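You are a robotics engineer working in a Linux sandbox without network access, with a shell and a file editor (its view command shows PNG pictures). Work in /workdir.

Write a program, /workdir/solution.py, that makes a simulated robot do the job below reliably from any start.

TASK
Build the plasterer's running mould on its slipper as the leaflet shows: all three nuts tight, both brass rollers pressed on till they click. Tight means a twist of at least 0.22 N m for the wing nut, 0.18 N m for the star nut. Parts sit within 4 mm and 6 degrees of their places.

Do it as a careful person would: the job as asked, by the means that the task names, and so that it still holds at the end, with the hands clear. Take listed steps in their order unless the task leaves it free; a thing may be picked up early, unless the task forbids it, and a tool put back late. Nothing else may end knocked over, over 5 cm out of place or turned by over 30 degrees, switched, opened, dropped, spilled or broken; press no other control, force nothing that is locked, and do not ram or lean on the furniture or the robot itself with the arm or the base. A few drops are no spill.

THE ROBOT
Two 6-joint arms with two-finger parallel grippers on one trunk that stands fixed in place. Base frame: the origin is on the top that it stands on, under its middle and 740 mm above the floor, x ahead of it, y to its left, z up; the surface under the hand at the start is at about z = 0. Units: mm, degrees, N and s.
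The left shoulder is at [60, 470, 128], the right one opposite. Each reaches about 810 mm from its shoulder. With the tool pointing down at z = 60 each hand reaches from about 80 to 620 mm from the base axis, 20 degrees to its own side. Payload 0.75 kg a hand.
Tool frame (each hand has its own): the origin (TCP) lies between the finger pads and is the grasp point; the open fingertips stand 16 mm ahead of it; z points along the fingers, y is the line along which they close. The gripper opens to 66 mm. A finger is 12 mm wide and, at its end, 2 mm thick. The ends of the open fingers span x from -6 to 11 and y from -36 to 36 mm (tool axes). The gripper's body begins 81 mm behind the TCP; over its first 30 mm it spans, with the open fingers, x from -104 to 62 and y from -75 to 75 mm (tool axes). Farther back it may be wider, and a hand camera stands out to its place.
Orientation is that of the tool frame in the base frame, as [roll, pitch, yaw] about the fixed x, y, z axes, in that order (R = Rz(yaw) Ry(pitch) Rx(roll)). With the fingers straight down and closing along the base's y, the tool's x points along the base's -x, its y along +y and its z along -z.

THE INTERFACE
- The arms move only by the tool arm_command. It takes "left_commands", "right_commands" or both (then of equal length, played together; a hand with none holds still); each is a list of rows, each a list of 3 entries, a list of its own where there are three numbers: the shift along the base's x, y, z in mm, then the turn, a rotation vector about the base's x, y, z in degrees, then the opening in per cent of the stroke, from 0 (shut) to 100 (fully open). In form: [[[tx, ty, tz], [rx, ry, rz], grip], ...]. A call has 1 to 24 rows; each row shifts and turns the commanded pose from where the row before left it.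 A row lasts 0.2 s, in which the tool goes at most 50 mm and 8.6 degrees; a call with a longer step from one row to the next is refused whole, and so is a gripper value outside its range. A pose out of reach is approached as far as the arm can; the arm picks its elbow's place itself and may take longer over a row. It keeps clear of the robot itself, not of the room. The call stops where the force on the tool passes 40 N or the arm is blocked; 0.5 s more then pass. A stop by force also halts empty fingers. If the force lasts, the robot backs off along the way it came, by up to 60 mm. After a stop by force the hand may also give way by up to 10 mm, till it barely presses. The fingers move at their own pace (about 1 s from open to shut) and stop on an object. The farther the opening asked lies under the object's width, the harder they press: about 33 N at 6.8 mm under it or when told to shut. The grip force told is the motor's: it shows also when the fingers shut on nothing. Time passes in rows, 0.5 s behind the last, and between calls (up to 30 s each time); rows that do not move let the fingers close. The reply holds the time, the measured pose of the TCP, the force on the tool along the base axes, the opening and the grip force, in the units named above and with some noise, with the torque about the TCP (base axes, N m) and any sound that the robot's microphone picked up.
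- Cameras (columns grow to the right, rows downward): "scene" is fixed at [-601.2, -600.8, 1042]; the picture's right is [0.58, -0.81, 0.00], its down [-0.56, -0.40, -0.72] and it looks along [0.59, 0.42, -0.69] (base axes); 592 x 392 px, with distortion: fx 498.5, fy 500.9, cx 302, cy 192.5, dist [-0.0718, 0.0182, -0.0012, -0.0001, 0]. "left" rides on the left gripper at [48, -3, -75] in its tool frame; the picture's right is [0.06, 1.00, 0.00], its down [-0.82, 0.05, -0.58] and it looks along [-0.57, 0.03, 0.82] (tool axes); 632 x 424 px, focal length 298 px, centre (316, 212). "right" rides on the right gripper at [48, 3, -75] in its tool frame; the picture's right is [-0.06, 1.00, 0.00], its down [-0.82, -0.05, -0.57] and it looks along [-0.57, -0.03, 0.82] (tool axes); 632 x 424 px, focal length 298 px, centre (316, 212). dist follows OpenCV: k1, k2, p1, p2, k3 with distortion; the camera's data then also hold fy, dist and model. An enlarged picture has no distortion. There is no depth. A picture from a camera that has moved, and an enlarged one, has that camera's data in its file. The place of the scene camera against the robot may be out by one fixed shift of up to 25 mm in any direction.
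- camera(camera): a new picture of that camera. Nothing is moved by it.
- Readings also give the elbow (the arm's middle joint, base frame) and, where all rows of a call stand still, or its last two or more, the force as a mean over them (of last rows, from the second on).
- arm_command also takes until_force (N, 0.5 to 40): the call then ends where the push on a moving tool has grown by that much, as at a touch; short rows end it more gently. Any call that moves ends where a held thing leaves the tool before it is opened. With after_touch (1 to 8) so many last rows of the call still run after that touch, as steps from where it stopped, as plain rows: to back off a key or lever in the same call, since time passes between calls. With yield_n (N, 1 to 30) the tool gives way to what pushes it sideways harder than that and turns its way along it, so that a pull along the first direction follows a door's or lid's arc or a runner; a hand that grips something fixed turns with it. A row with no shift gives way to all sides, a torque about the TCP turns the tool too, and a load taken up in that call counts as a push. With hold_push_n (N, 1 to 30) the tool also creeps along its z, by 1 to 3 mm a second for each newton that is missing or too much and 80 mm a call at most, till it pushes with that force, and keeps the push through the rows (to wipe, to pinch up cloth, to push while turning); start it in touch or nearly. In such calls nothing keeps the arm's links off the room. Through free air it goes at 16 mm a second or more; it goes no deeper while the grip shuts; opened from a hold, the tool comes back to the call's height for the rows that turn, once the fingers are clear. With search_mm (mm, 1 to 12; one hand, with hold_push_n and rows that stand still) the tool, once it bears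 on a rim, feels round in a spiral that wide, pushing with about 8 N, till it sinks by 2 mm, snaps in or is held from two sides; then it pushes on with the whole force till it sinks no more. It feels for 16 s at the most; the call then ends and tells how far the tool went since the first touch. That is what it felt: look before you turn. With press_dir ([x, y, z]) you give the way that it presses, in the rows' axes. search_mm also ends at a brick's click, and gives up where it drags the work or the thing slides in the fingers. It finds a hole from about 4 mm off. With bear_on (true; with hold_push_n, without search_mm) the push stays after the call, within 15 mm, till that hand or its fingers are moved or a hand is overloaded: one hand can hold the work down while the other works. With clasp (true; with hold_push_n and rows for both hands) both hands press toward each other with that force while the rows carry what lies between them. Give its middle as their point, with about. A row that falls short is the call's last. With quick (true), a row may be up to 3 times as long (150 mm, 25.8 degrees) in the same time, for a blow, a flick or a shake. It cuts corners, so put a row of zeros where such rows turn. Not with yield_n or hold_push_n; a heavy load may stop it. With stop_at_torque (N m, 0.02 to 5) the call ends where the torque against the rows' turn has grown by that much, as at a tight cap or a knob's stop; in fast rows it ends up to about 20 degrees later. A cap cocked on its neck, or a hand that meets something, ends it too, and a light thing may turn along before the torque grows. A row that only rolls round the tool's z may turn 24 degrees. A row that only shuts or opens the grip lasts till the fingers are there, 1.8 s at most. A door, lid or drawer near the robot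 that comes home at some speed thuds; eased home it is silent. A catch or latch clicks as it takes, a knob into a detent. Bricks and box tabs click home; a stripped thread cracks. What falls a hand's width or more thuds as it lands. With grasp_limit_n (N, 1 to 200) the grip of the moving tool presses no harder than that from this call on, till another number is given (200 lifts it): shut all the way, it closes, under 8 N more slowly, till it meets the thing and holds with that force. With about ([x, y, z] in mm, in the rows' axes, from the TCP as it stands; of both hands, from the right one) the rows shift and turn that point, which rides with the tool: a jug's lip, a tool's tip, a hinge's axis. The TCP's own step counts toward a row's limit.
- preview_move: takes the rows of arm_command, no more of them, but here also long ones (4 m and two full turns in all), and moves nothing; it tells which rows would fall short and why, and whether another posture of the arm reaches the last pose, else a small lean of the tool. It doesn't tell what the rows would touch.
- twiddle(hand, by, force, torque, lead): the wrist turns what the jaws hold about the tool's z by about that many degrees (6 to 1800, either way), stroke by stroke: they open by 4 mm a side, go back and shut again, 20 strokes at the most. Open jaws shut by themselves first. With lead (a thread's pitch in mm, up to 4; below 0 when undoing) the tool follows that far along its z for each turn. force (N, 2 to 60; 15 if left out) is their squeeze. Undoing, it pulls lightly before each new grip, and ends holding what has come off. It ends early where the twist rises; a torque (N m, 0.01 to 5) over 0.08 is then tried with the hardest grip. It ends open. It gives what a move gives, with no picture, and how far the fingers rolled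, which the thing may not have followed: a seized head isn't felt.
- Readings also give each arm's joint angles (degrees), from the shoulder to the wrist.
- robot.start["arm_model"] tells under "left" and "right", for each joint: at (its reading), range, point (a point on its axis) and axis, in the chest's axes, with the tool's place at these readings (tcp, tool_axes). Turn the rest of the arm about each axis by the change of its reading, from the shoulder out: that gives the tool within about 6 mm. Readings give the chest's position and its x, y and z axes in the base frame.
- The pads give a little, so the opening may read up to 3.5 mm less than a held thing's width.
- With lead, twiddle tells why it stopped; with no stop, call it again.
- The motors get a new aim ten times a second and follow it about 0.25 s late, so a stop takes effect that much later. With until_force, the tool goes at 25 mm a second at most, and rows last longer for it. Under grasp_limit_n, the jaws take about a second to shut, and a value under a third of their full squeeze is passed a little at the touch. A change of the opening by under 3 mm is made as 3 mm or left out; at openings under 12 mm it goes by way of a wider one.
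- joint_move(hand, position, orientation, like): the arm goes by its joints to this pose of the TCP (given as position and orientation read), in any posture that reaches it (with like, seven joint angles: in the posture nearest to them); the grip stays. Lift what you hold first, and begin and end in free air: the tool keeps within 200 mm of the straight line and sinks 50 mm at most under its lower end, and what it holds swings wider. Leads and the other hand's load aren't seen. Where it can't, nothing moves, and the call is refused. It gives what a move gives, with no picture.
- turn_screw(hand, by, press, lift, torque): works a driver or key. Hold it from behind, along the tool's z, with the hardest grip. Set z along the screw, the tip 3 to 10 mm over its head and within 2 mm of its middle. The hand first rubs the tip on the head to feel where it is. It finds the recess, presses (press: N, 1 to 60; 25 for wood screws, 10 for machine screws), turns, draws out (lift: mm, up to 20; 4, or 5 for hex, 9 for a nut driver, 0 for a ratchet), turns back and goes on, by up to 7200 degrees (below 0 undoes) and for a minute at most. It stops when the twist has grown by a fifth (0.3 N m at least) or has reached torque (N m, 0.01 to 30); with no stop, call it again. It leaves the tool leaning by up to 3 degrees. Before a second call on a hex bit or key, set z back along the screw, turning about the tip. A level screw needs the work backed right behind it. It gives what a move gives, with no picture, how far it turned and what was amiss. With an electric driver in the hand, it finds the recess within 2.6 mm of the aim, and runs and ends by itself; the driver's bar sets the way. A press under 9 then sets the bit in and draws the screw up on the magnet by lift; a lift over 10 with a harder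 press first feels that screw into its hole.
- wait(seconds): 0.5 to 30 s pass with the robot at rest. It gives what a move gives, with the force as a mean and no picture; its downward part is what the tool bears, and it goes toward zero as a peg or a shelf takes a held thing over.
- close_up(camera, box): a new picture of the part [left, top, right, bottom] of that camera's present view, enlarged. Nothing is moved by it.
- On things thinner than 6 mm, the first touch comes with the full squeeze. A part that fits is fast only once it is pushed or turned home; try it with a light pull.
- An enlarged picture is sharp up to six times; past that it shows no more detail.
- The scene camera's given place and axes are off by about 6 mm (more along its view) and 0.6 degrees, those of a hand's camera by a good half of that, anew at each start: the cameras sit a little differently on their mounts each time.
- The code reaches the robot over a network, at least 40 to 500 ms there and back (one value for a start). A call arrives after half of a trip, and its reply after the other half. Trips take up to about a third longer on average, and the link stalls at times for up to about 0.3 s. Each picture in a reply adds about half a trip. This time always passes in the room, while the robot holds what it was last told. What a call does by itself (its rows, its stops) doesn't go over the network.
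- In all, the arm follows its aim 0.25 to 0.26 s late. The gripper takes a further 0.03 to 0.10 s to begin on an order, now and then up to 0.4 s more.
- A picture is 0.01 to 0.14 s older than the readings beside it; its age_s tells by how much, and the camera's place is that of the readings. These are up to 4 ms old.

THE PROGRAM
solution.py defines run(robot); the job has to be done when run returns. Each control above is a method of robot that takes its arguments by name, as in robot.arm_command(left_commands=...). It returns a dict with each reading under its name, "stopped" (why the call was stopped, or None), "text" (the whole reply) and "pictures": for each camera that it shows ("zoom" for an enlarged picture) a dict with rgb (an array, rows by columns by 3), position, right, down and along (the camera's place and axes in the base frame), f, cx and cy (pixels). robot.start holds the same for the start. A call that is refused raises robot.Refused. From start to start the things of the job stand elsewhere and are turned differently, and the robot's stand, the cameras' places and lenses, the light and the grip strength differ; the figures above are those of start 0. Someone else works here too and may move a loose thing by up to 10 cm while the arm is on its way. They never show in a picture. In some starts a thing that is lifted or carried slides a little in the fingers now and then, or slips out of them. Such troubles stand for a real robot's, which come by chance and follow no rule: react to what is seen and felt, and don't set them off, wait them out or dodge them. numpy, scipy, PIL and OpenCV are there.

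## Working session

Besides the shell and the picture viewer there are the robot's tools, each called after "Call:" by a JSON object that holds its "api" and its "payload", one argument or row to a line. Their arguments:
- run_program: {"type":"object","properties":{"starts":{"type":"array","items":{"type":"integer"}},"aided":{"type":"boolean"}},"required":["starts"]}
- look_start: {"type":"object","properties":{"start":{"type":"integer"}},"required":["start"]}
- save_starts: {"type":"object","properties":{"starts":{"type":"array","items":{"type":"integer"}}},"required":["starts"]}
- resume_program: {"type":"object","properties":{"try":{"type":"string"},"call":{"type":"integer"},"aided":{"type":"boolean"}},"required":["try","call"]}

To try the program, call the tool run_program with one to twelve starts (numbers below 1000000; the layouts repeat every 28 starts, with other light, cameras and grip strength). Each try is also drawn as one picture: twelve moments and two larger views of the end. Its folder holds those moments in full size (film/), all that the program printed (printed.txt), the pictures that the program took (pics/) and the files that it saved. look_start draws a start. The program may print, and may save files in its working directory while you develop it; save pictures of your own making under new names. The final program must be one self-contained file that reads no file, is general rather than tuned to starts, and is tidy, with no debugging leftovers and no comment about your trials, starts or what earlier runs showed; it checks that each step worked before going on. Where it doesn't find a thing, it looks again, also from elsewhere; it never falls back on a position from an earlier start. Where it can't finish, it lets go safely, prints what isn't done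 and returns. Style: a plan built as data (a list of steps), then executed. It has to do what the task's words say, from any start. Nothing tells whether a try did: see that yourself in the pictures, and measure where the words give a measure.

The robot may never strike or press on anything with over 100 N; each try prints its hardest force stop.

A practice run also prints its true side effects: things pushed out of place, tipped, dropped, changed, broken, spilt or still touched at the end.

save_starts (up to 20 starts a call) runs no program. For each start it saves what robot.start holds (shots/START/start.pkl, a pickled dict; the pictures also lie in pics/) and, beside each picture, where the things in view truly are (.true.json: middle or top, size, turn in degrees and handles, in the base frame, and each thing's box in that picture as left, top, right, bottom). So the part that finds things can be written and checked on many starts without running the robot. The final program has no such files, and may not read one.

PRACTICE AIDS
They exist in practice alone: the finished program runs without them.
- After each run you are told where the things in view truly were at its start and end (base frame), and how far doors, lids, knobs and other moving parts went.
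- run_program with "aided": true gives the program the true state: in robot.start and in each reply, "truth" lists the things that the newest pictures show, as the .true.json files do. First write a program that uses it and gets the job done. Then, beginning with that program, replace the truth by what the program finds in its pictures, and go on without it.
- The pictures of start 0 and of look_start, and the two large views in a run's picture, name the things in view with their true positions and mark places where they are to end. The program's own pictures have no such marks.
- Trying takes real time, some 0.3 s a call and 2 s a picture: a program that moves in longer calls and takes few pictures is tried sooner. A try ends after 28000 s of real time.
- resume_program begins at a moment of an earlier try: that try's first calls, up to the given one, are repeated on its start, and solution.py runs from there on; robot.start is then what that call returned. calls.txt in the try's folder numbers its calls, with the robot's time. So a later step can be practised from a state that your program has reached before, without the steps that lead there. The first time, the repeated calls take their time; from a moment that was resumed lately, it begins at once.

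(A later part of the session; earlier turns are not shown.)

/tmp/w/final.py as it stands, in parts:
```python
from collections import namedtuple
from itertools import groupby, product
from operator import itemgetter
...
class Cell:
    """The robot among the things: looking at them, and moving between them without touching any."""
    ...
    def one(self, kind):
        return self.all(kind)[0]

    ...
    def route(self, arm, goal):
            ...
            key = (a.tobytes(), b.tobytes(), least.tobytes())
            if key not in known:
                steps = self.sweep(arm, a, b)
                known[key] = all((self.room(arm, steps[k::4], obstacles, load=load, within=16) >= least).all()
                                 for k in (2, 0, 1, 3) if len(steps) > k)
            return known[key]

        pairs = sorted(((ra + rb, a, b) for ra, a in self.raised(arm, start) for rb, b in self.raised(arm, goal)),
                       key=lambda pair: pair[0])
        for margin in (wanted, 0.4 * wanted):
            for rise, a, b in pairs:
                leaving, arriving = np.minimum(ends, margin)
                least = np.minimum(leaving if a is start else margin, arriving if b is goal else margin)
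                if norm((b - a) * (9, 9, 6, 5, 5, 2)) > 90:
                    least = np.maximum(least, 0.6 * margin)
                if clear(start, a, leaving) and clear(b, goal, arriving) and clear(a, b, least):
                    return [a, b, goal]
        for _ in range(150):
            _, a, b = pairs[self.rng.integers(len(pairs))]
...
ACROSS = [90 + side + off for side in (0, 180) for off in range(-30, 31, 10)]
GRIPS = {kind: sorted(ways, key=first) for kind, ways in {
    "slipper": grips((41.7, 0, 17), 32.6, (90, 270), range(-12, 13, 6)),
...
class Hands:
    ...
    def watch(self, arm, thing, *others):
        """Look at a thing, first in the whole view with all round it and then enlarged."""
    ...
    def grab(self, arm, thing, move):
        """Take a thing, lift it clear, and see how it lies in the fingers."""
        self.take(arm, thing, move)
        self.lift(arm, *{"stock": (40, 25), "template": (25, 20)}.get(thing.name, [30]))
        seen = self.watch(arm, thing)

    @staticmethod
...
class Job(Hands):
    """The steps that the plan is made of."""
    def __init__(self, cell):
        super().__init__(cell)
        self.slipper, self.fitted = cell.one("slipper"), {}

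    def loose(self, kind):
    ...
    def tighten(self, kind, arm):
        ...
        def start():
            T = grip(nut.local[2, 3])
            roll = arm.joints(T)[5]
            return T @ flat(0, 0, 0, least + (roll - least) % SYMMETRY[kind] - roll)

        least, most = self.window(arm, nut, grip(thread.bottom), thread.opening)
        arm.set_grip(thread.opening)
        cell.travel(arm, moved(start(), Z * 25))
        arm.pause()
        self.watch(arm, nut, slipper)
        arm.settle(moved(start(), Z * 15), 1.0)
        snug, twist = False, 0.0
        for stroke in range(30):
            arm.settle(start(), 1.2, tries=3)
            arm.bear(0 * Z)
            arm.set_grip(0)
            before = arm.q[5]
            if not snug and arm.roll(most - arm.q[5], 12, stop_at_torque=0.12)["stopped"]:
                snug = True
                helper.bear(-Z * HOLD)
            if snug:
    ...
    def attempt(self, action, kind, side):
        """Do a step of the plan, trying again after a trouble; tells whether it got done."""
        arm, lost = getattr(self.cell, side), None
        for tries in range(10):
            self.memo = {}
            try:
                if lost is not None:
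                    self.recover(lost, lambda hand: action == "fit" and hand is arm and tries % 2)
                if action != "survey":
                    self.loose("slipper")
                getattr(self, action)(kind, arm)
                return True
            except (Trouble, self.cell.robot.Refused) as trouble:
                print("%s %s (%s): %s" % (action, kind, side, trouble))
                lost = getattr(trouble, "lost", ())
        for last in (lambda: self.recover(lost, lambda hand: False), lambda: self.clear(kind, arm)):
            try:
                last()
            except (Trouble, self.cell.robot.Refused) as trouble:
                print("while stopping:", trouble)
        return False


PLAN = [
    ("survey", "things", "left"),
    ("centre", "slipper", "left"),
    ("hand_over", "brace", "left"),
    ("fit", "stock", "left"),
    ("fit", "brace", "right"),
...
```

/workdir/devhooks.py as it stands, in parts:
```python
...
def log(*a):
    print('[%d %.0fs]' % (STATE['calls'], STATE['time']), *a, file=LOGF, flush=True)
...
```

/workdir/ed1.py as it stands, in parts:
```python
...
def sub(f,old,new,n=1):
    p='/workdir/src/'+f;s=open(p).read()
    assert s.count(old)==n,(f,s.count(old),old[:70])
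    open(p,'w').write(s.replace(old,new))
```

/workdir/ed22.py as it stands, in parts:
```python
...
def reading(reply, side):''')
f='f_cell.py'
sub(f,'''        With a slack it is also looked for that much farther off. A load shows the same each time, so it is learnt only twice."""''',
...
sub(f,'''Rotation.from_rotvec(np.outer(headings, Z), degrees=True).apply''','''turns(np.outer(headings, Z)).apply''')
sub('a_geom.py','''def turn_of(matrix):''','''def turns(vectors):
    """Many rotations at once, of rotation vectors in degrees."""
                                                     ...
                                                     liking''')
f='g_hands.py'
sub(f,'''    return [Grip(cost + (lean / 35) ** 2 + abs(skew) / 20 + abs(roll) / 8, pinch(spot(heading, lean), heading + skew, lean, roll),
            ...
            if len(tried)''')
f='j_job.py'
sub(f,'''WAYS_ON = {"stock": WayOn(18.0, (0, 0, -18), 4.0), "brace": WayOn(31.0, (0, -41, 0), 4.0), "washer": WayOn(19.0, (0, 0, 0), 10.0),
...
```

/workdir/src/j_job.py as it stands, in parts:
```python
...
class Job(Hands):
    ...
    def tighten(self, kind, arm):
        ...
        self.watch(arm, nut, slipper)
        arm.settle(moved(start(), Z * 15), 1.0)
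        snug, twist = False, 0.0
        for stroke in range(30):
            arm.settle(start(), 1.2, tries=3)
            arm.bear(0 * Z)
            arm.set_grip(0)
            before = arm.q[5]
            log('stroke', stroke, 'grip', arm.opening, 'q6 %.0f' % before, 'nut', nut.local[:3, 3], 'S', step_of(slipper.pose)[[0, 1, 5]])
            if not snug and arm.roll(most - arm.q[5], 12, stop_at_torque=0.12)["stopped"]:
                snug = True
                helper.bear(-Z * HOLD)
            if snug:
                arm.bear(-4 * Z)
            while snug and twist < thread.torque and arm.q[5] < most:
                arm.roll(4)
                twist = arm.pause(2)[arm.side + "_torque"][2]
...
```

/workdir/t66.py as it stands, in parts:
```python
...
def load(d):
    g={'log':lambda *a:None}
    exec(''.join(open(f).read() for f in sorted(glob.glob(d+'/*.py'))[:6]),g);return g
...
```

```bash
cd /workdir && cat > ed23.py <<'EOF'
from ed1 import sub
sub('a_geom.py','''from collections import namedtuple
''','''"""Builds the plasterer's running mould on its slipper.

The hand cameras find the things by matching their known shapes to the edges in the pictures. One estimate holds the
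things' poses together with the errors of the arms and the cameras, and every look improves it. PLAN, at the end, lists
the steps. Each step checks its result; after a trouble the things concerned are found anew and it is tried again.

Poses are 4 x 4 matrices in the base frame; units are mm, degrees, N and N m.
"""
from collections import namedtuple
''')
sub('f_cell.py','''            for rise, a, b in pairs:''','''            for _, a, b in pairs:''')
sub('f_cell.py','''                       key=lambda pair: pair[0])''','''                       key=first)''')
sub('g_hands.py','''        seen = self.watch(arm, thing)
        log('in hand', thing.name, seen, arm''','''        self.watch(arm, thing)
        log('in hand', thing.name, arm''')
sub('j_job.py','''        for stroke in range(30):''','''        for _ in range(30):''')
sub('j_job.py','''log('stroke', stroke, ''','''log('stroke', _, ''')
sub('j_job.py','''        self.slipper, self.fitted = cell.one("slipper"), {}
''','''        self.slipper, self.fitted = cell.one("slipper"), {}
''')
sub('j_job.py','''        arm, lost = getattr(self.cell, side), None
''','''        arm, lost = getattr(self.cell, side), None
        mishaps = Trouble, self.cell.robot.Refused, np.linalg.LinAlgError
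''')
sub('j_job.py','''except (Trouble, self.cell.robot.Refused) as''','''except mishaps as''',2)
EOF
python3 ed23.py && python3 fin.py /tmp/w/final.py && cp -r src old/src_052 && rm -f one.txt && ./mk.sh devhooks.py exp6.py; cd /tmp/w && time python3 -c "
import final,pickle
class R: start=pickle.load(open('/workdir/shots/0/start.pkl','rb'))
final.Job(final.Cell(R))"
```

```text
long [] lines 2504
real	0m3.710s
user	0m3.798s
sys	0m0.104s
```

Call:
{"api": "run_program", "payload": {
  "starts": [317,318,319,320,321,322,323,324,325,326,327,328],
  "aided": false
}}

```text
start 317: the program ran to its end; ended at 1304 s after 1167 calls; force stops 0; side effects: none; picture: runs/052_start317/film.png
truly, at the start (base frame, mm): mould slipper middle [137.0, -26.0, 27.0], turned -85.0 degrees; mould stock middle [215.0, 195.0, 83.0], turned -90.0 degrees; zinc template middle [161.0, 314.0, 89.0], turned -90.0 degrees; mould brace middle [144.0, -322.0, 48.0], turned -105.0 degrees; thick washer middle [47.0, -266.0, 11.0], turned -88.0 degrees; mould brace middle [226.0, -350.0, 48.0], turned -113.0 degrees; thick washer middle [12.0, -340.0, 21.0], turned -90.0 degrees; wing nut middle [82.0, -261.0, 20.0], turned -85.0 degrees; guide roller middle [31.0, 179.0, 9.0], turned -90.0 degrees; wing nut middle [65.0, -330.0, 20.0], turned -74.0 degrees; guide roller middle [127.0, 255.0, 9.0], turned -113.0 degrees; star nut middle [5.0, 329.0, 15.0], turned -76.0 degrees; leaflet middle [475.0, 11.0, 133.0], turned -85.0 degrees
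truly, at the end (base frame, mm): mould slipper middle [187.0, -2.0, 27.0], turned -86.0 degrees; mould stock middle [187.0, -2.0, 83.0], turned -87.0 degrees; zinc template middle [172.0, -4.0, 98.0], turned -87.0 degrees; mould brace middle [234.0, -65.0, 69.0], turned -86.0 degrees; thick washer middle [237.0, -106.0, 36.0], turned 165.0 degrees; mould brace middle [225.0, 66.0, 69.0], turned 94.0 degrees; thick washer middle [222.0, 107.0, 36.0], turned 171.0 degrees; wing nut middle [237.0, -105.0, 50.0], turned -47.0 degrees; guide roller middle [146.0, -121.0, 31.0], turned -82.0 degrees; wing nut middle [221.0, 108.0, 50.0], turned 171.0 degrees; guide roller middle [129.0, 109.0, 31.0], turned -48.0 degrees; star nut middle [199.0, -1.0, 164.0], turned -76.0 degrees; masking tape roll middle [510.0, 450.0, 18.0], turned -90.0 degrees
step 20 real 3059 sim 1304

start 318: the program ran to its end; ended at 1482 s after 1158 calls; force stops 0; side effects: none; picture: runs/052_start318/film.png
truly, at the start (base frame, mm): mould slipper middle [216.0, -32.0, 27.0], turned -75.0 degrees; mould stock middle [215.0, 195.0, 83.0], turned -90.0 degrees; zinc template middle [161.0, 314.0, 89.0], turned -90.0 degrees; mould brace middle [164.0, -344.0, 48.0], turned -78.0 degrees; thick washer middle [12.0, -260.0, 21.0], turned -90.0 degrees; mould brace middle [241.0, -318.0, 48.0], turned -90.0 degrees; thick washer middle [12.0, -318.0, 11.0], turned -88.0 degrees; wing nut middle [53.0, -270.0, 20.0], turned -66.0 degrees; guide roller middle [113.0, 199.0, 9.0], turned -75.0 degrees; wing nut middle [76.0, -333.0, 20.0], turned -102.0 degrees; guide roller middle [155.0, 153.0, 9.0], turned -73.0 degrees; star nut middle [113.0, 250.0, 15.0],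 turned -78.0 degrees; masking tape roll middle [510.0, 450.0, 18.0], turned -90.0 degrees; leaflet middle [458.0, -107.0, 133.0], turned -101.0 degrees
truly, at the end (base frame, mm): mould slipper middle [206.0, -12.0, 27.0], turned -86.0 degrees; mould stock middle [206.0, -12.0, 83.0], turned -85.0 degrees; zinc template middle [190.0, -16.0, 98.0], turned -85.0 degrees; mould brace middle [253.0, -75.0, 69.0], turned -86.0 degrees; thick washer middle [255.0, -115.0, 36.0], turned -126.0 degrees; mould brace middle [242.0, 56.0, 69.0], turned 95.0 degrees; thick washer middle [239.0, 98.0, 36.0], turned -125.0 degrees; wing nut middle [256.0, -115.0, 50.0], turned -50.0 degrees; guide roller middle [147.0, 99.0, 31.0], turned -74.0 degrees; wing nut middle [240.0, 98.0, 50.0], turned 92.0 degrees; guide roller middle [165.0, -131.0, 31.0], turned -74.0 degrees; star nut middle [218.0, -11.0, 164.0], turned -72.0 degrees; masking tape roll middle [510.0, 450.0, 18.0], turned -90.0 degrees; leaflet middle [458.0, -107.0, 133.0], turned -101.0 degrees
step 20 real 3012 sim 1482

start 319: the program ran to its end; ended at 1880 s after 1153 calls; force stops 0; side effects: none; picture: runs/052_start319/film.png
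truly, at the start (base frame, mm): mould slipper middle [198.0, 6.0, 27.0], turned -100.0 degrees; mould stock middle [215.0, 195.0, 83.0], turned -90.0 degrees; zinc template middle [161.0, 314.0, 89.0], turned -90.0 degrees; mould brace middle [155.0, -284.0, 48.0], turned -102.0 degrees; thick washer middle [13.0, -275.0, 16.0], turned -87.0 degrees; mould brace middle [275.0, -241.0, 48.0], turned -108.0 degrees; thick washer middle [27.0, -326.0, 11.0], turned -84.0 degrees; wing nut middle [77.0, -247.0, 20.0], turned -70.0 degrees; guide roller middle [75.0, 92.0, 9.0], turned -67.0 degrees; wing nut middle [64.0, -331.0, 20.0], turned -97.0 degrees; guide roller middle [87.0, 237.0, 9.0], turned -100.0 degrees; star nut middle [27.0, 252.0, 15.0], turned -119.0 degrees; leaflet middle [430.0, 39.0, 133.0], turned -93.0 degrees
truly, at the end (base frame, mm): mould slipper middle [197.0, -3.0, 27.0], turned -90.0 degrees; mould stock middle [197.0, -3.0, 83.0], turned -91.0 degrees; zinc template middle [183.0, -4.0, 98.0], turned -91.0 degrees; mould brace middle [240.0, -69.0, 69.0], turned -91.0 degrees; thick washer middle [239.0, -110.0, 36.0], turned 178.0 degrees; mould brace middle [239.0, 63.0, 69.0], turned 91.0 degrees; thick washer middle [238.0, 104.0, 36.0], turned -173.0 degrees; wing nut middle [240.0, -109.0, 50.0], turned -84.0 degrees; guide roller middle [148.0, -118.0, 31.0], turned -88.0 degrees; wing nut middle [238.0, 104.0, 50.0], turned 110.0 degrees; guide roller middle [146.0, 112.0, 31.0], turned -113.0 degrees; star nut middle [209.0, -3.0, 164.0], turned -112.0 degrees; masking tape roll middle [510.0, 450.0, 18.0], turned -90.0 degrees; leaflet middle [430.0, 39.0, 133.0], turned -93.0 degrees
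step 20 real 3548 sim 1880

start 320: the program ran to its end; ended at 1491 s after 1212 calls; force stops 2, the hardest at 48 N; side effects: none; picture: runs/052_start320/film.png
truly, at the start (base frame, mm): mould slipper middle [199.0, -59.0, 27.0], turned -81.0 degrees; mould stock middle [215.0, 195.0, 83.0], turned -90.0 degrees; zinc template middle [161.0, 314.0, 89.0], turned -90.0 degrees; mould brace middle [186.0, -294.0, 48.0], turned -76.0 degrees; thick washer middle [29.0, -281.0, 11.0], turned -97.0 degrees; mould brace middle [317.0, -322.0, 48.0], turned -104.0 degrees; thick washer middle [12.0, -340.0, 21.0], turned -90.0 degrees; wing nut middle [75.0, -263.0, 20.0], turned -61.0 degrees; guide roller middle [115.0, 124.0, 9.0], turned -76.0 degrees; wing nut middle [62.0, -334.0, 20.0], turned -96.0 degrees; guide roller middle [12.0, 208.0, 9.0], turned -69.0 degrees; star nut middle [51.0, 312.0, 15.0], turned -105.0 degrees; masking tape roll middle [510.0, 450.0, 18.0], turned -90.0 degrees
truly, at the end (base frame, mm): mould slipper middle [187.0, -3.0, 27.0], turned -73.0 degrees; mould stock middle [187.0, -4.0, 83.0], turned -73.0 degrees; zinc template middle [161.0, 314.0, 89.0], turned -90.0 degrees; mould brace middle [246.0, -54.0, 70.0], turned -73.0 degrees; thick washer middle [257.0, -94.0, 37.0], turned -104.0 degrees; mould brace middle [208.0, 71.0, 70.0], turned 107.0 degrees; thick washer middle [11.0, -332.0, 19.0], turned -79.0 degrees; wing nut middle [75.0, -263.0, 20.0], turned -61.0 degrees; guide roller middle [79.0, 115.0, 9.0], turned -74.0 degrees; wing nut middle [62.0, -334.0, 20.0], turned -96.0 degrees; guide roller middle [327.0, 288.0, 9.0], turned -24.0 degrees; star nut middle [51.0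, 312.0, 15.0], turned -105.0 degrees; masking tape roll middle [510.0, 450.0, 18.0], turned -90.0 degrees
fit washer (left): the washer isn't where it should be
fit washer (left): the washer isn't where it should be
fit washer (left): the washer isn't where it was
fit washer (left): the washer isn't where it should be
fit washer (left): the washer isn't where it was
fit washer (left): the washer isn't where it should be
fit washer (left): the washer slipped out of the fingers
fit washer (left): the washer doesn't go on
fit washer (left): the left hand met something
fit washer (left): the washer isn't where it was
FAILED ('fit', 'washer', 'left')
step 7 real 2845 sim 1490

start 321: the program ran to its end; ended at 1333 s after 1140 calls; force stops 0; side effects: none; picture: runs/052_start321/film.png
truly, at the start (base frame, mm): mould slipper middle [184.0, -43.0, 27.0], turned -92.0 degrees; mould stock middle [215.0, 195.0, 83.0], turned -90.0 degrees; zinc template middle [161.0, 314.0, 89.0], turned -90.0 degrees; mould brace middle [134.0, -330.0, 48.0], turned -84.0 degrees; thick washer middle [12.0, -260.0, 21.0], turned -90.0 degrees; mould brace middle [343.0, -318.0, 48.0], turned -79.0 degrees; thick washer middle [8.0, -305.0, 11.0], turned -95.0 degrees; wing nut middle [51.0, -260.0, 20.0], turned -89.0 degrees; guide roller middle [7.0, 129.0, 9.0], turned -119.0 degrees; wing nut middle [66.0, -346.0, 20.0], turned -116.0 degrees; guide roller middle [-14.0, 219.0, 9.0], turned -110.0 degrees; star nut middle [76.0, 209.0, 15.0], turned -124.0 degrees; masking tape roll middle [510.0, 450.0, 18.0], turned -90.0 degrees
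truly, at the end (base frame, mm): mould slipper middle [192.0, -1.0, 27.0], turned -90.0 degrees; mould stock middle [191.0, -1.0, 83.0], turned -90.0 degrees; zinc template middle [177.0, -2.0, 98.0], turned -90.0 degrees; mould brace middle [234.0, -67.0, 69.0], turned -90.0 degrees; thick washer middle [235.0, -107.0, 36.0], turned -91.0 degrees; mould brace middle [233.0, 65.0, 69.0], turned 91.0 degrees; thick washer middle [232.0, 106.0, 36.0], turned -150.0 degrees; wing nut middle [234.0, -108.0, 50.0], turned -111.0 degrees; guide roller middle [142.0, -116.0, 31.0], turned -118.0 degrees; wing nut middle [233.0, 106.0, 50.0], turned 91.0 degrees; guide roller middle [141.0, 114.0, 31.0], turned -115.0 degrees; star nut middle [203.0, -1.0, 164.0], turned -174.0 degrees; masking tape roll middle [510.0, 450.0, 18.0], turned -90.0 degrees
step 20 real 2890 sim 1333

start 322: the program ran to its end; ended at 1489 s after 1326 calls; force stops 0; side effects: none; picture: runs/052_start322/film.png
truly, at the start (base frame, mm): mould slipper middle [224.0, -37.0, 27.0], turned -92.0 degrees; mould stock middle [215.0, 195.0, 83.0], turned -90.0 degrees; zinc template middle [161.0, 314.0, 89.0], turned -90.0 degrees; mould brace middle [166.0, -291.0, 48.0], turned -58.0 degrees; thick washer middle [25.0, -293.0, 11.0], turned -97.0 degrees; mould brace middle [331.0, -213.0, 48.0], turned -87.0 degrees; thick washer middle [13.0, -340.0, 21.0], turned -83.0 degrees; wing nut middle [84.0, -251.0, 20.0], turned -71.0 degrees; guide roller middle [-8.0, 88.0, 9.0], turned -59.0 degrees; wing nut middle [75.0, -318.0, 20.0], turned -83.0 degrees; guide roller middle [17.0, 175.0, 9.0], turned -85.0 degrees; star nut middle [71.0, 258.0, 15.0], turned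 -70.0 degrees; masking tape roll middle [510.0, 450.0, 18.0], turned -90.0 degrees; leaflet middle [489.0, -131.0, 133.0], turned -89.0 degrees
truly, at the end (base frame, mm): mould slipper middle [197.0, -3.0, 27.0], turned -86.0 degrees; mould stock middle [197.0, -3.0, 83.0], turned -87.0 degrees; zinc template middle [182.0, -5.0, 98.0], turned -87.0 degrees; mould brace middle [243.0, -67.0, 69.0], turned -86.0 degrees; thick washer middle [246.0, -107.0, 36.0], turned -112.0 degrees; mould brace middle [235.0, 65.0, 69.0], turned 94.0 degrees; thick washer middle [232.0, 106.0, 36.0], turned 179.0 degrees; wing nut middle [246.0, -107.0, 50.0], turned -50.0 degrees; guide roller middle [155.0, -121.0, 31.0], turned -77.0 degrees; wing nut middle [232.0, 106.0, 50.0], turned 100.0 degrees; guide roller middle [140.0, 109.0, 31.0], turned -72.0 degrees; star nut middle [209.0, -2.0, 164.0], turned -44.0 degrees; masking tape roll middle [510.0, 450.0, 18.0], turned -90.0 degrees; leaflet middle [489.0, -131.0, 133.0], turned -89.0 degrees
fit star nut (left): the star nut isn't where it was
step 20 real 3211 sim 1489

start 323: the program ran to its end; ended at 1466 s after 1282 calls; force stops 0; side effects: none; picture: runs/052_start323/film.png
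truly, at the start (base frame, mm): mould slipper middle [193.0, -57.0, 27.0], turned -96.0 degrees; mould stock middle [215.0, 195.0, 83.0], turned -90.0 degrees; zinc template middle [161.0, 314.0, 89.0], turned -90.0 degrees; mould brace middle [190.0, -348.0, 48.0], turned -94.0 degrees; thick washer middle [11.0, -278.0, 15.0], turned -89.0 degrees; mould brace middle [301.0, -272.0, 48.0], turned -123.0 degrees; thick washer middle [14.0, -341.0, 21.0], turned -80.0 degrees; wing nut middle [65.0, -265.0, 20.0], turned -50.0 degrees; guide roller middle [27.0, 188.0, 9.0], turned -100.0 degrees; wing nut middle [81.0, -333.0, 20.0], turned -109.0 degrees; guide roller middle [72.0, 270.0, 9.0], turned -53.0 degrees; star nut middle [8.0, 275.0, 15.0], turned -59.0 degrees; masking tape roll middle [510.0, 450.0, 18.0], turned -90.0 degrees
truly, at the end (base frame, mm): mould slipper middle [205.0, 10.0, 27.0], turned -100.0 degrees; mould stock middle [205.0, 10.0, 83.0], turned -100.0 degrees; zinc template middle [190.0, 11.0, 98.0], turned -100.0 degrees; mould brace middle [235.0, -62.0, 69.0], turned -100.0 degrees; thick washer middle [228.0, -101.0, 36.0], turned -174.0 degrees; mould brace middle [258.0, 68.0, 69.0], turned 80.0 degrees; wing nut middle [265.0, 108.0, 50.0], turned 109.0 degrees; guide roller middle [136.0, -94.0, 31.0], turned -113.0 degrees; wing nut middle [228.0, -102.0, 50.0], turned 156.0 degrees; guide roller middle [176.0, 132.0, 31.0], turned -58.0 degrees; star nut middle [217.0, 8.0, 164.0], turned 5.0 degrees; masking tape roll middle [510.0, 450.0, 18.0], turned -90.0 degrees
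fit wing nut (left): the fingers missed the wing nut
step 20 real 3151 sim 1466

start 324: the program ran to its end; ended at 3466 s after 1675 calls; force stops 0; side effects: none; picture: runs/052_start324/film.png
truly, at the start (base frame, mm): mould slipper middle [143.0, -62.0, 27.0], turned -90.0 degrees; mould stock middle [215.0, 195.0, 83.0], turned -90.0 degrees; zinc template middle [161.0, 314.0, 89.0], turned -90.0 degrees; mould brace middle [177.0, -341.0, 48.0], turned -71.0 degrees; thick washer middle [12.0, -260.0, 21.0], turned -90.0 degrees; mould brace middle [261.0, -276.0, 48.0], turned -97.0 degrees; thick washer middle [22.0, -308.0, 11.0], turned -99.0 degrees; wing nut middle [56.0, -255.0, 20.0], turned -91.0 degrees; guide roller middle [163.0, 128.0, 9.0], turned -81.0 degrees; wing nut middle [80.0, -346.0, 20.0], turned -91.0 degrees; guide roller middle [-20.0, 128.0, 9.0], turned -63.0 degrees; star nut middle [138.0, 253.0, 15.0], turned -95.0 degrees; masking tape roll middle [510.0, 450.0, 18.0], turned -90.0 degrees; leaflet middle [422.0, 58.0, 133.0], turned -97.0 degrees
truly, at the end (base frame, mm): mould slipper middle [203.0, -24.0, 27.0], turned -83.0 degrees; mould stock middle [202.0, -24.0, 83.0], turned -83.0 degrees; zinc template middle [187.0, -27.0, 98.0], turned -83.0 degrees; mould brace middle [252.0, -84.0, 69.0], turned -83.0 degrees; thick washer middle [258.0, -125.0, 36.0], turned -160.0 degrees; mould brace middle [235.0, 47.0, 69.0], turned 98.0 degrees; thick washer middle [230.0, 88.0, 36.0], turned -44.0 degrees; wing nut middle [231.0, 88.0, 50.0], turned 122.0 degrees; guide roller middle [138.0, 84.0, 31.0], turned -169.0 degrees; wing nut middle [258.0, -124.0, 50.0], turned 94.0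 degrees; guide roller middle [-37.0, 59.0, 9.0], turned -33.0 degrees; star nut middle [214.0, -22.0, 164.0], turned -59.0 degrees; masking tape roll middle [510.0, 450.0, 18.0], turned -90.0 degrees; leaflet middle [423.0, 58.0, 133.0], turned -97.0 degrees
fit washer (left): the washer slipped out of the fingers
fit washer (left): the washer can't be found
fit washer (left): the washer can't be found
fit washer (left): the washer can't be found
fit washer (left): the washer can't be found
fit washer (left): the washer can't be found
fit washer (left): the fingers missed the washer
fit roller (right): the right hand can't get at the roller
fit roller (right): the right hand can't get at the roller
fit roller (right): the right hand can't get at the roller
fit roller (right): the right hand can't get at the roller
fit roller (right): the right hand can't get at the roller
fit roller (right): the right hand can't get at the roller
fit roller (right): the right hand can't get at the roller
fit roller (right): the right hand can't get at the roller
fit roller (right): the right hand can't get at the roller
fit roller (right): the right hand can't get at the roller
FAILED ('fit', 'roller', 'right')
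step 17 real 6538 sim 3466

start 325: the program ran to its end; ended at 1417 s after 1111 calls; force stops 0; side effects: none; picture: runs/052_start325/film.png
truly, at the start (base frame, mm): mould slipper middle [169.0, 7.0, 27.0], turned -97.0 degrees; mould stock middle [215.0, 195.0, 83.0], turned -90.0 degrees; zinc template middle [161.0, 314.0, 89.0], turned -90.0 degrees; mould brace middle [182.0, -222.0, 48.0], turned -66.0 degrees; thick washer middle [12.0, -260.0, 21.0], turned -90.0 degrees; mould brace middle [261.0, -357.0, 48.0], turned -84.0 degrees; thick washer middle [12.0, -340.0, 21.0], turned -90.0 degrees; wing nut middle [54.0, -278.0, 20.0], turned -70.0 degrees; guide roller middle [49.0, 199.0, 9.0], turned -109.0 degrees; wing nut middle [82.0, -338.0, 20.0], turned -102.0 degrees; guide roller middle [-20.0, 191.0, 9.0], turned -107.0 degrees; star nut middle [157.0, 242.0, 15.0], turned -74.0 degrees; masking tape roll middle [510.0, 450.0, 18.0], turned -90.0 degrees; leaflet middle [443.0, 68.0, 133.0], turned -90.0 degrees
truly, at the end (base frame, mm): mould slipper middle [202.0, -4.0, 27.0], turned -88.0 degrees; mould stock middle [202.0, -4.0, 83.0], turned -89.0 degrees; zinc template middle [188.0, -6.0, 98.0], turned -89.0 degrees; mould brace middle [246.0, -69.0, 69.0], turned -88.0 degrees; thick washer middle [246.0, -109.0, 36.0], turned -120.0 degrees; mould brace middle [242.0, 63.0, 69.0], turned 92.0 degrees; wing nut middle [240.0, 104.0, 50.0], turned -93.0 degrees; guide roller middle [148.0, 109.0, 31.0], turned -110.0 degrees; wing nut middle [247.0, -109.0, 50.0], turned 137.0 degrees; guide roller middle [155.0, -120.0, 31.0], turned -112.0 degrees; star nut middle [214.0, -4.0, 164.0], turned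 -63.0 degrees; masking tape roll middle [510.0, 450.0, 18.0], turned -90.0 degrees; leaflet middle [443.0, 68.0, 133.0], turned -90.0 degrees
step 20 real 3019 sim 1417

start 326: the program ran to its end; ended at 2365 s after 2022 calls; force stops 0; side effects: none; picture: runs/052_start326/film.png
truly, at the start (base frame, mm): mould slipper middle [204.0, -21.0, 27.0], turned -119.0 degrees; mould stock middle [215.0, 195.0, 83.0], turned -90.0 degrees; zinc template middle [161.0, 314.0, 89.0], turned -90.0 degrees; mould brace middle [158.0, -298.0, 48.0], turned -94.0 degrees; thick washer middle [27.0, -273.0, 11.0], turned -99.0 degrees; mould brace middle [331.0, -287.0, 48.0], turned -108.0 degrees; thick washer middle [11.0, -323.0, 15.0], turned -85.0 degrees; wing nut middle [78.0, -275.0, 20.0], turned -85.0 degrees; guide roller middle [-37.0, 74.0, 9.0], turned -73.0 degrees; wing nut middle [58.0, -337.0, 20.0], turned -108.0 degrees; guide roller middle [111.0, 233.0, 9.0], turned -60.0 degrees; star nut middle [29.0, 249.0, 15.0], turned -58.0 degrees; masking tape roll middle [510.0, 450.0, 18.0], turned -90.0 degrees; leaflet middle [468.0, 62.0, 133.0], turned -94.0 degrees
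truly, at the end (base frame, mm): mould slipper middle [189.0, -7.0, 27.0], turned -89.0 degrees; mould stock middle [188.0, -7.0, 83.0], turned -89.0 degrees; zinc template middle [175.0, -9.0, 98.0], turned -90.0 degrees; mould brace middle [231.0, -73.0, 69.0], turned -89.0 degrees; thick washer middle [232.0, -114.0, 36.0], turned -78.0 degrees; mould brace middle [230.0, 59.0, 69.0], turned 91.0 degrees; thick washer middle [229.0, 100.0, 36.0], turned -117.0 degrees; wing nut middle [232.0, -113.0, 50.0], turned -67.0 degrees; guide roller middle [-37.0, 74.0, 9.0], turned -73.0 degrees; wing nut middle [229.0, 100.0, 50.0], turned 28.0 degrees; guide roller middle [137.0, 107.0, 31.0], turned -41.0 degrees; star nut middle [168.0, 32.0, 37.0], turned 65.0 degrees; masking tape roll middle [510.0, 450.0, 18.0], turned -90.0 degrees; leaflet middle [468.0, 62.0, 133.0], turned -94.0 degrees
fit roller (right): the right hand can't get at the roller
fit roller (right): the right hand can't get at the roller
fit roller (right): the right hand can't get at the roller
fit roller (right): the right hand can't get at the roller
fit roller (right): the right hand can't get at the roller
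fit roller (right): the right hand can't get at the roller
fit roller (right): the right hand can't get at the roller
fit roller (right): the right hand can't get at the roller
fit roller (right): the right hand can't get at the roller
fit roller (right): the right hand can't get at the roller
FAILED ('fit', 'roller', 'right')
step 17 real 5858 sim 2365

start 327: the program ran to its end; ended at 1911 s after 1254 calls; force stops 0; side effects: none; picture: runs/052_start327/film.png
truly, at the start (base frame, mm): mould slipper middle [180.0, -17.0, 27.0], turned -70.0 degrees; mould stock middle [215.0, 195.0, 83.0], turned -90.0 degrees; zinc template middle [161.0, 314.0, 89.0], turned -90.0 degrees; mould brace middle [164.0, -342.0, 48.0], turned -97.0 degrees; thick washer middle [11.0, -276.0, 16.0], turned -92.0 degrees; mould brace middle [303.0, -335.0, 48.0], turned -121.0 degrees; thick washer middle [15.0, -327.0, 17.0], turned -107.0 degrees; wing nut middle [58.0, -282.0, 20.0], turned -91.0 degrees; guide roller middle [6.0, 178.0, 9.0], turned -77.0 degrees; wing nut middle [67.0, -348.0, 20.0], turned -141.0 degrees; guide roller middle [30.0, 225.0, 9.0], turned -110.0 degrees; star nut middle [77.0, 282.0, 15.0], turned -118.0 degrees; masking tape roll middle [510.0, 450.0, 18.0], turned -90.0 degrees
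truly, at the end (base frame, mm): mould slipper middle [202.0, -5.0, 27.0], turned -92.0 degrees; mould stock middle [202.0, -5.0, 83.0], turned -93.0 degrees; zinc template middle [187.0, -7.0, 98.0], turned -92.0 degrees; mould brace middle [247.0, 59.0, 69.0], turned 88.0 degrees; thick washer middle [248.0, 100.0, 36.0], turned 174.0 degrees; mould brace middle [242.0, -73.0, 69.0], turned -92.0 degrees; thick washer middle [240.0, -114.0, 36.0], turned -168.0 degrees; wing nut middle [240.0, -113.0, 50.0], turned -115.0 degrees; guide roller middle [148.0, -118.0, 31.0], turned -73.0 degrees; wing nut middle [249.0, 100.0, 50.0], turned 82.0 degrees; guide roller middle [157.0, 112.0, 31.0], turned -105.0 degrees; star nut middle [214.0, -6.0, 164.0], turned -97.0 degrees; masking tape roll middle [510.0, 450.0, 18.0], turned -90.0 degrees
hand_over brace (left): the brace slipped out of the fingers
fit roller (right): the roller slipped out of the fingers
step 20 real 3596 sim 1911

start 328: the program ran to its end; ended at 2052 s after 1858 calls; force stops 0; side effects: none; picture: runs/052_start328/film.png
truly, at the start (base frame, mm): mould slipper middle [160.0, -72.0, 27.0], turned -78.0 degrees; mould stock middle [215.0, 195.0, 83.0], turned -90.0 degrees; zinc template middle [161.0, 314.0, 89.0], turned -90.0 degrees; mould brace middle [171.0, -313.0, 48.0], turned -61.0 degrees; thick washer middle [15.0, -274.0, 16.0], turned -84.0 degrees; mould brace middle [249.0, -304.0, 48.0], turned -82.0 degrees; thick washer middle [12.0, -340.0, 21.0], turned -90.0 degrees; wing nut middle [75.0, -266.0, 20.0], turned -80.0 degrees; guide roller middle [58.0, 217.0, 9.0], turned -105.0 degrees; wing nut middle [61.0, -325.0, 20.0], turned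 -78.0 degrees; guide roller middle [40.0, 161.0, 9.0], turned -89.0 degrees; star nut middle [67.0, 268.0, 15.0], turned -78.0 degrees; leaflet middle [438.0, -91.0, 133.0], turned -79.0 degrees
truly, at the end (base frame, mm): mould slipper middle [197.0, -2.0, 27.0], turned -87.0 degrees; mould stock middle [197.0, -2.0, 83.0], turned -88.0 degrees; zinc template middle [183.0, -4.0, 98.0], turned -88.0 degrees; mould brace middle [242.0, -66.0, 69.0], turned -88.0 degrees; thick washer middle [244.0, -107.0, 36.0], turned -170.0 degrees; mould brace middle [236.0, 65.0, 69.0], turned 93.0 degrees; wing nut middle [244.0, -107.0, 50.0], turned -84.0 degrees; guide roller middle [141.0, 110.0, 31.0], turned -113.0 degrees; wing nut middle [233.0, 107.0, 50.0], turned 100.0 degrees; guide roller middle [153.0, -120.0, 31.0], turned -84.0 degrees; star nut middle [209.0, -2.0, 164.0], turned -143.0 degrees; masking tape roll middle [510.0, 450.0, 18.0], turned -90.0 degrees; leaflet middle [438.0, -91.0, 133.0], turned -79.0 degrees
fit washer (left): the washer isn't where it should be
fit washer (left): the washer isn't where it should be
fit washer (left): the washer isn't where it should be
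fit washer (left): the washer isn't where it should be
fit washer (left): the washer isn't where it should be
step 20 real 4138 sim 2052
```

```bash
cd /workdir; f(){ grep -v "  fit \|   spot\|preview\|   lower\|   q6" runs/052_start$1/log.txt | cut -c1-190; }; f 326 | sed -n '/STEP 13/,/STEP 17/p' | head -70
```

```text
[841 992s] STEP 13 fit star nut left real 2339
[841 992s] move star nut cost 3.1955768181681674 [   6.19    3.57   30.81   40.53 -151.26    8.61] 47.13880220256983
[852 1005s]    off [-0.63  0.44  0.61 -0.09  0.05  0.11] False
[856 1008s] in hand star nut 28.4 [ 0.67 -0.05 -0.18 -0.03  0.    0.31]
[866 1024s]    aligned 0 [ 0.09 -0.26  9.29 -0.06  0.06 -0.17]
[873 1030s] seated star nut [-1.09 -0.3   0.81  0.24 -0.8  -0.66]
[873 1030s] CHECKPOINT 14
[873 1030s] STEP 14 tighten star nut left real 2408
[881 1041s] window -168 168
[890 1052s] stroke 0 grip 28.6 q6 -131 nut [ 11.7    0.48 155.21] S [193.36  -1.12   0.24]
[891 1058s] arm_command {'stop_at_torque': 0.12} stopped: None 
[892 1058s] arm_command {'stop_at_torque': 0.12} stopped: None 
[895 1064s] arm_command {} stopped: None heard: thud
[899 1068s] stroke 1 grip 0.0 q6 -133 nut [ 11.68   0.47 154.17] S [193.64  -1.46   0.16]
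[900 1074s] arm_command {'stop_at_torque': 0.12} stopped: None 
[901 1075s] arm_command {'stop_at_torque': 0.12} stopped: None 
[909 1086s] stroke 2 grip 0.0 q6 -132 nut [ 11.68   0.47 153.13] S [193.98  -1.87   0.24]
[910 1091s] arm_command {'stop_at_torque': 0.12} stopped: None 
[911 1092s] arm_command {'stop_at_torque': 0.12} stopped: None 
[918 1103s] stroke 3 grip 0.0 q6 -133 nut [ 11.68   0.47 152.09] S [194.08  -1.98   0.16]
[919 1108s] arm_command {'stop_at_torque': 0.12} stopped: None 
[920 1109s] arm_command {'stop_at_torque': 0.12} stopped: None 
[928 1121s] stroke 4 grip 0.0 q6 -133 nut [ 11.68   0.47 151.05] S [194.21  -2.13   0.18]
[929 1126s] arm_command {'stop_at_torque': 0.12} stopped: None 
[930 1127s] arm_command {'stop_at_torque': 0.12} stopped: None 
[937 1138s] stroke 5 grip 0.0 q6 -132 nut [ 11.67   0.47 150.01] S [194.32  -2.21   0.11]
[938 1143s] arm_command {'stop_at_torque': 0.12} stopped: None 
[939 1144s] arm_command {'stop_at_torque': 0.12} stopped: None 
[945 1154s] stroke 6 grip 0.0 q6 -132 nut [ 11.67   0.47 148.96] S [194.29  -2.35   0.14]
[946 1159s] arm_command {'stop_at_torque': 0.12} stopped: None 
[947 1160s] arm_command {'stop_at_torque': 0.12} stopped: None 
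[954 1171s] stroke 7 grip 0.0 q6 -132 nut [ 11.67   0.47 147.92] S [194.38  -2.45   0.1 ]
[955 1176s] arm_command {'stop_at_torque': 0.12} stopped: None 
[956 1177s] arm_command {'stop_at_torque': 0.12} stopped: None 
[963 1188s] stroke 8 grip 0.0 q6 -132 nut [ 11.68   0.47 146.88] S [194.5   -2.72   0.2 ]
[964 1194s] arm_command {'stop_at_torque': 0.12} stopped: None 
[965 1194s] arm_command {'stop_at_torque': 0.12} stopped: None 
[972 1205s] stroke 9 grip 0.0 q6 -132 nut [ 11.68   0.47 145.84] S [194.45  -2.89   0.13]
[973 1210s] arm_command {'stop_at_torque': 0.12} stopped: None 
[974 1211s] arm_command {'stop_at_torque': 0.12} stopped: None 
[981 1222s] stroke 10 grip 0.0 q6 -133 nut [ 11.68   0.47 144.8 ] S [194.38  -2.85   0.15]
[982 1223s] arm_command {'stop_at_torque': 0.12} stopped: stopped in row 1 (left hand): the held thing left the tool; the commanded pose is now the measured one 
[1145 1378s] stroke 11 grip 4.6 q6 -129 nut [ 11.67   0.47 143.74] S [194.1   -3.56   0.07]
[1146 1382s] arm_command {'stop_at_torque': 0.12} stopped: stopped in row 14 (left hand): the held thing left the tool; the commanded pose is now the measured one 
[1225 1459s] stroke 12 grip 4.6 q6 -130 nut [ 11.67   0.47 142.7 ] S [193.98  -4.06  -0.04]
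[1226 1460s] arm_command {'stop_at_torque': 0.12} stopped: stopped in row 3 (left hand): the held thing left the tool; the commanded pose is now the measured one 
[1373 1600s] stroke 13 grip 4.6 q6 -130 nut [ 11.67   0.46 141.66] S [193.85  -4.95  -0.09]
[1374 1608s] arm_command {'stop_at_torque': 0.12} stopped: None 
[1375 1609s] arm_command {'stop_at_torque': 0.12} stopped: None 
[1382 1624s] stroke 14 grip 18.1 q6 -133 nut [ 11.67   0.46 140.63] S [193.9   -5.51  -0.04]
[1383 1630s] arm_command {'stop_at_torque': 0.12} stopped: None 
[1384 1630s] arm_command {'stop_at_torque': 0.12} stopped: None 
[1392 1646s] stroke 15 grip 18.6 q6 -131 nut [ 11.68   0.46 139.58] S [193.92  -5.95   0.01]
[1393 1647s] arm_command {'stop_at_torque': 0.12} stopped: stopped in row 2 (left hand): the torque grew by the amount asked; the commanded pose is now the measured one 
[1553 1799s] stroke 16 grip 4.6 q6 -131 nut [ 11.68   0.47 138.54] S [193.14  -6.17   0.21]
[1554 1808s] arm_command {'stop_at_torque': 0.12} stopped: None 
[1555 1808s] arm_command {'stop_at_torque': 0.12} stopped: None 
[1562 1818s] stroke 17 grip 4.6 q6 -133 nut [ 11.67   0.47 137.5 ] S [193.    -6.14   0.3 ]
[1563 1827s] arm_command {'stop_at_torque': 0.12} stopped: None 
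[1564 1828s] arm_command {'stop_at_torque': 0.12} stopped: None 
[1572 1839s] stroke 18 grip 4.6 q6 -133 nut [ 11.67   0.47 136.46] S [192.97  -5.96   0.39]
[1573 1848s] arm_command {'stop_at_torque': 0.12} stopped: None 
[1574 1849s] arm_command {'stop_at_torque': 0.12} stopped: None 
[1581 1859s] stroke 19 grip 4.6 q6 -133 nut [ 11.67   0.47 135.42] S [192.84  -6.36   0.35]
[1582 1868s] arm_command {'stop_at_torque': 0.12} stopped: None 
[1583 1869s] arm_command {'stop_at_torque': 0.12} stopped: None 
[1591 1880s] stroke 20 grip 4.6 q6 -133 nut [ 11.67   0.47 134.37] S [192.7   -6.51   0.33]
[1592 1888s] arm_command {'stop_at_torque': 0.12} stopped: None 
[1593 1889s] arm_command {'stop_at_torque': 0.12} stopped: None 
[1600 1900s] stroke 21 grip 4.6 q6 -133 nut [ 11.67   0.47 133.33] S [192.63  -6.47   0.3 ]
```

```bash
cd /workdir && f(){ grep -v "  fit \|   spot\|preview\|   lower\|   q6" runs/052_start$1/log.txt | cut -c1-190; }; f 320 | sed -n '/STEP 7/,$p' | head -70; echo; f 328 | sed -n '/STEP 7/,/STEP 8/p' | head -50
```

```text
[240 408s] STEP 7 fit washer left real 1060
[390 485s] drag [   3.26 -333.56   24.08] [   1.45 -326.8    19.08] [   7.09 -336.13   17.11] 13.610053424924988 0 [  14.16 -328.48   34.36   30.85 -139.16   10.62]
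[485 551s] drag [   2.16 -334.69   20.78] [  24.14 -309.06   13.08] [  26.8  -307.52    8.  ] 14.414304423889428 0 [   8.28 -331.16   34.93  156.12   41.83  -53.76]
[512 584s] TROUBLE the washer isn't where it should be
[512 584s] LOST washer [  26.83 -307.61    8.      0.      0.      0.  ]
[525 609s]    FOUND washer [   9.69 -336.83   17.72  -60.01   -5.53   -2.92]
[582 655s] drag [   6.29 -335.33   20.  ] [  23.29 -305.89   13.54] [  26.   -303.62    8.  ] 19.704367656386573 0 [  16.4  -326.86   28.73   46.68 -128.25   19.34]
[610 683s] TROUBLE the washer isn't where it should be
[610 683s] LOST washer [  25.89 -303.74    8.      0.      0.      0.  ]
[684 840s]    FOUND washer [  13.75  208.6    15.9    -0.     -0.   -149.36]
[688 851s] move washer cost 4.816626832431296 [ -7.55   4.36  14.03 157.43 -42.18  51.15] 35.82366436488505
[694 864s] TROUBLE the washer isn't where it was
[694 864s] LOST washer [  16.43  204.76   15.79   -1.81    1.11 -150.  ]
[713 899s]    FOUND washer [   9.84 -336.96   17.65  -62.35  -16.36  -10.41]
[788 961s] drag [   6.75 -333.83   20.69] [  23.75 -304.39   13.08] [  26.42 -302.85    8.  ] 17.661888574678358 0 [  12.87 -330.3    34.85  156.12   41.83  -53.76]
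[816 990s] TROUBLE the washer isn't where it should be
[816 990s] LOST washer [  26.16 -302.88    8.      0.      0.      0.  ]
[830 1023s]    FOUND washer [   9.14 -336.92   17.57  -62.53   -5.54    5.2 ]
[897 1070s] drag [   6.08 -334.11   20.2 ] [  26.74 -308.33   13.08] [  29.4  -306.79    8.  ] 20.417487294382827 0 [  16.49 -328.1    30.48   36.95 -137.91   12.72]
[902 1080s] TROUBLE the washer isn't where it was
[902 1080s] LOST washer [   8.96 -337.05   17.29  -62.11   -6.17    5.59]
[915 1101s]    FOUND washer [   8.58 -336.58   17.    -61.33   -6.09    7.04]
[979 1149s] drag [   5.82 -333.97   20.18] [  26.48 -308.18   13.08] [  29.14 -306.64    8.  ] 23.831417747327965 0 [  11.93 -330.44   34.34  156.12   41.83  -53.76]
[1007 1183s] TROUBLE the washer isn't where it should be
[1007 1183s] LOST washer [  29.07 -306.77    8.      0.      0.      0.  ]
[1043 1257s]    FOUND washer [ 13.96 208.91  15.9    0.     0.   141.72]
[1047 1270s] move washer cost 5.0165383325170865 [ -2.78  -2.33  17.73 -49.71 136.58  16.15] 35.62162923718438
[1057 1284s]    off [ 0.17  0.64 -0.72 -0.3   0.15 -0.04] False
[1061 1287s] in hand washer 22.0 [ 0.09  0.1   1.    0.04  0.61 -0.15]
[1062 1291s] arm_command {} stopped: stopped in row 6 (left hand): the held thing left the tool; the commanded pose is now the measured one 
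[1062 1291s] TROUBLE the washer slipped out of the fingers
[1062 1291s] LOST washer [ 91.85 144.68  59.67   1.85   1.27 147.61]
[1070 1300s]    FOUND washer [ 68.16 209.45   0.02   0.     0.   -16.27]
[1074 1310s] move washer cost 3.1249120467093547 [   6.16    2.24   15.6    27.82 -157.8     4.91] 35.5766115433881
[1085 1330s]    off [ 0.52 -0.27  0.04 -0.15  0.04  0.15] False
[1089 1333s] in hand washer 21.6 [-1.18  0.3   0.83  0.44 -0.32 -0.33]
[1103 1352s]    aligned 0 [ 0.56 -0.24 22.03 -0.02 -0.12  0.21]
[1110 1360s]    aligned 0 [ 0.11 -0.12 21.84  0.06  0.14  0.02]
[1116 1367s]    aligned 1.7 [ 0.95  1.41 22.11  0.05 -0.13 -0.15]
[1124 1376s]    aligned -1.7 [-1.59 -1.17 21.81  0.17  0.08 -0.03]
[1130 1384s]    aligned 3.4 [ 3.16  1.12 22.65 -0.09 -0.24 -0.02]
[1142 1397s]    aligned -3.4 [-2.98 -1.16 23.55 -0.03  0.05  0.33]
[1144 1399s] TROUBLE the washer doesn't go on
[1160 1418s]    aligned 0 [ 0.47  0.59 10.84  0.04 -0.08  0.15]
[1164 1423s] arm_command {} stopped: stopped in row 2 (left hand): the force on the tool passed its limit at 48 N (the readings are from after the stop); the commanded pose is now the measur
[1178 1437s]    aligned 0 [ 2.22  1.   18.1   0.04 -0.23 -0.14]
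[1183 1443s]    aligned 0 [ 0.97  0.74 17.68 -0.05  0.06 -0.13]
[1189 1449s]    aligned 1.7 [ 2.56  0.8  16.52  0.08  0.06 -0.1 ]
[1191 1451s] arm_command {} stopped: stopped in row 1 (left hand): the force on the tool passed its limit at 40 N (the readings are from after the stop); the commanded pose is now the measur
[1191 1451s] TROUBLE the left hand met something
[1193 1456s] move washer cost 2.4736617941617114 [   3.64    1.33   15.99   30.57 -173.38    1.07] 35.70107978345819
[1198 1461s] TROUBLE the washer isn't where it was
[1198 1461s] LOST washer [326.04 284.94 149.48   1.26   4.   -36.54]
[1207 1473s]    FOUND washer [323.93 288.98   0.03   0.     0.    68.62]

[252 352s] STEP 7 fit washer left real 967
[463 417s] drag [   8.47 -333.31   24.08] [   4.97 -327.25   19.08] [  13.13 -335.24   17.07] 12.570705383383455 0 [  18.88 -327.3    34.35   36.95 -137.91   12.72]
[490 441s] TROUBLE the washer isn't where it should be
[490 441s] LOST washer [  13.24 -336.94   15.65  -46.97  -37.61    2.91]
[498 453s]    FOUND washer [  12.95 -336.36   15.49  -42.46  -37.13    3.82]
[565 486s] drag [   8.84 -334.57   20.56] [  20.05 -302.73   13.08] [  22.72 -301.19    8.  ] 14.162261191819725 0 [  14.96 -331.04   34.71  156.12   41.83  -53.76]
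[592 509s] TROUBLE the washer isn't where it should be
[592 509s] LOST washer [  23.77 -300.66    8.      0.      0.      0.  ]
[645 610s]    FOUND washer [  18.32 -334.62   17.64  -62.58  -16.46   -4.51]
[688 642s] drag [  14.46 -331.55   18.73] [  26.46 -300.77   13.08] [  29.13 -299.23    8.  ] 18.67986359714034 0 [  20.58 -328.02   32.88  156.12   41.83  -53.76]
[715 667s] TROUBLE the washer isn't where it should be
[715 667s] LOST washer [  29.31 -299.13    8.      0.      0.      0.  ]
[776 772s]    FOUND washer [  17.5  -335.24   17.67  -59.58  -11.7    -3.98]
[844 809s] drag [  14.16 -332.47   19.41] [  26.16 -301.68   13.08] [  28.83 -300.14    8.  ] 25.013802095569016 0 [  20.27 -328.94   33.56  156.12   41.83  -53.76]
[872 835s] TROUBLE the washer isn't where it should be
[872 835s] LOST washer [  28.95 -300.1     8.      0.      0.      0.  ]
[928 948s]    FOUND washer [  17.73 -334.87   17.7   -56.76  -18.42   -6.91]
[989 987s] drag [  13.38 -333.26   20.56] [  25.38 -302.48   13.54] [  28.09 -300.21    8.  ] 28.642904569213833 0 [  20.07 -327.65   33.75  144.45   52.58  -59.83]
[1016 1012s] TROUBLE the washer isn't where it should be
[1016 1012s] LOST washer [  28.09 -300.48    8.      0.      0.      0.  ]
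[1024 1028s]    FOUND washer [  18.47 -332.18   16.29  -50.91   -4.76   -3.63]
[1044 1043s] shift right washer [250.44  -2.27 146.3 ] cost 9.363717820773365 [   4.07   -4.85   17.57 -131.51   61.32   64.14] 30.72402571498819
[1054 1057s]    off [-0.01  0.28  0.29  0.03 -0.03 -0.16] False
[1059 1060s] in hand washer 20.2 [-0.04 -0.44  0.33  0.08  1.04 -0.34]
[1066 1071s]    aligned 0 [-0.09  0.19  2.5  -0.05  0.12  0.02]
[1072 1075s] move washer cost 2.8201891705312576 [   2.49   -2.97   17.19  -74.53 -159.83   -2.6 ] 35.60797380543388
[1086 1098s]    off [-0.11 -0.37  0.43 -0.18  0.12  0.05] False
[1090 1100s] in hand washer 20.5 [-1.21 -0.82 -1.49 -4.22  4.42 -7.19]
[1102 1116s]    aligned 0 [-0.17  0.07 21.34 -0.1  -0.03  0.09]
[1110 1122s] seated washer [-0.28  0.47 -0.65 -0.14 -0.25 -0.09]
[1110 1122s] CHECKPOINT 8
[1110 1122s] STEP 8 fit wing nut right real 2327
```

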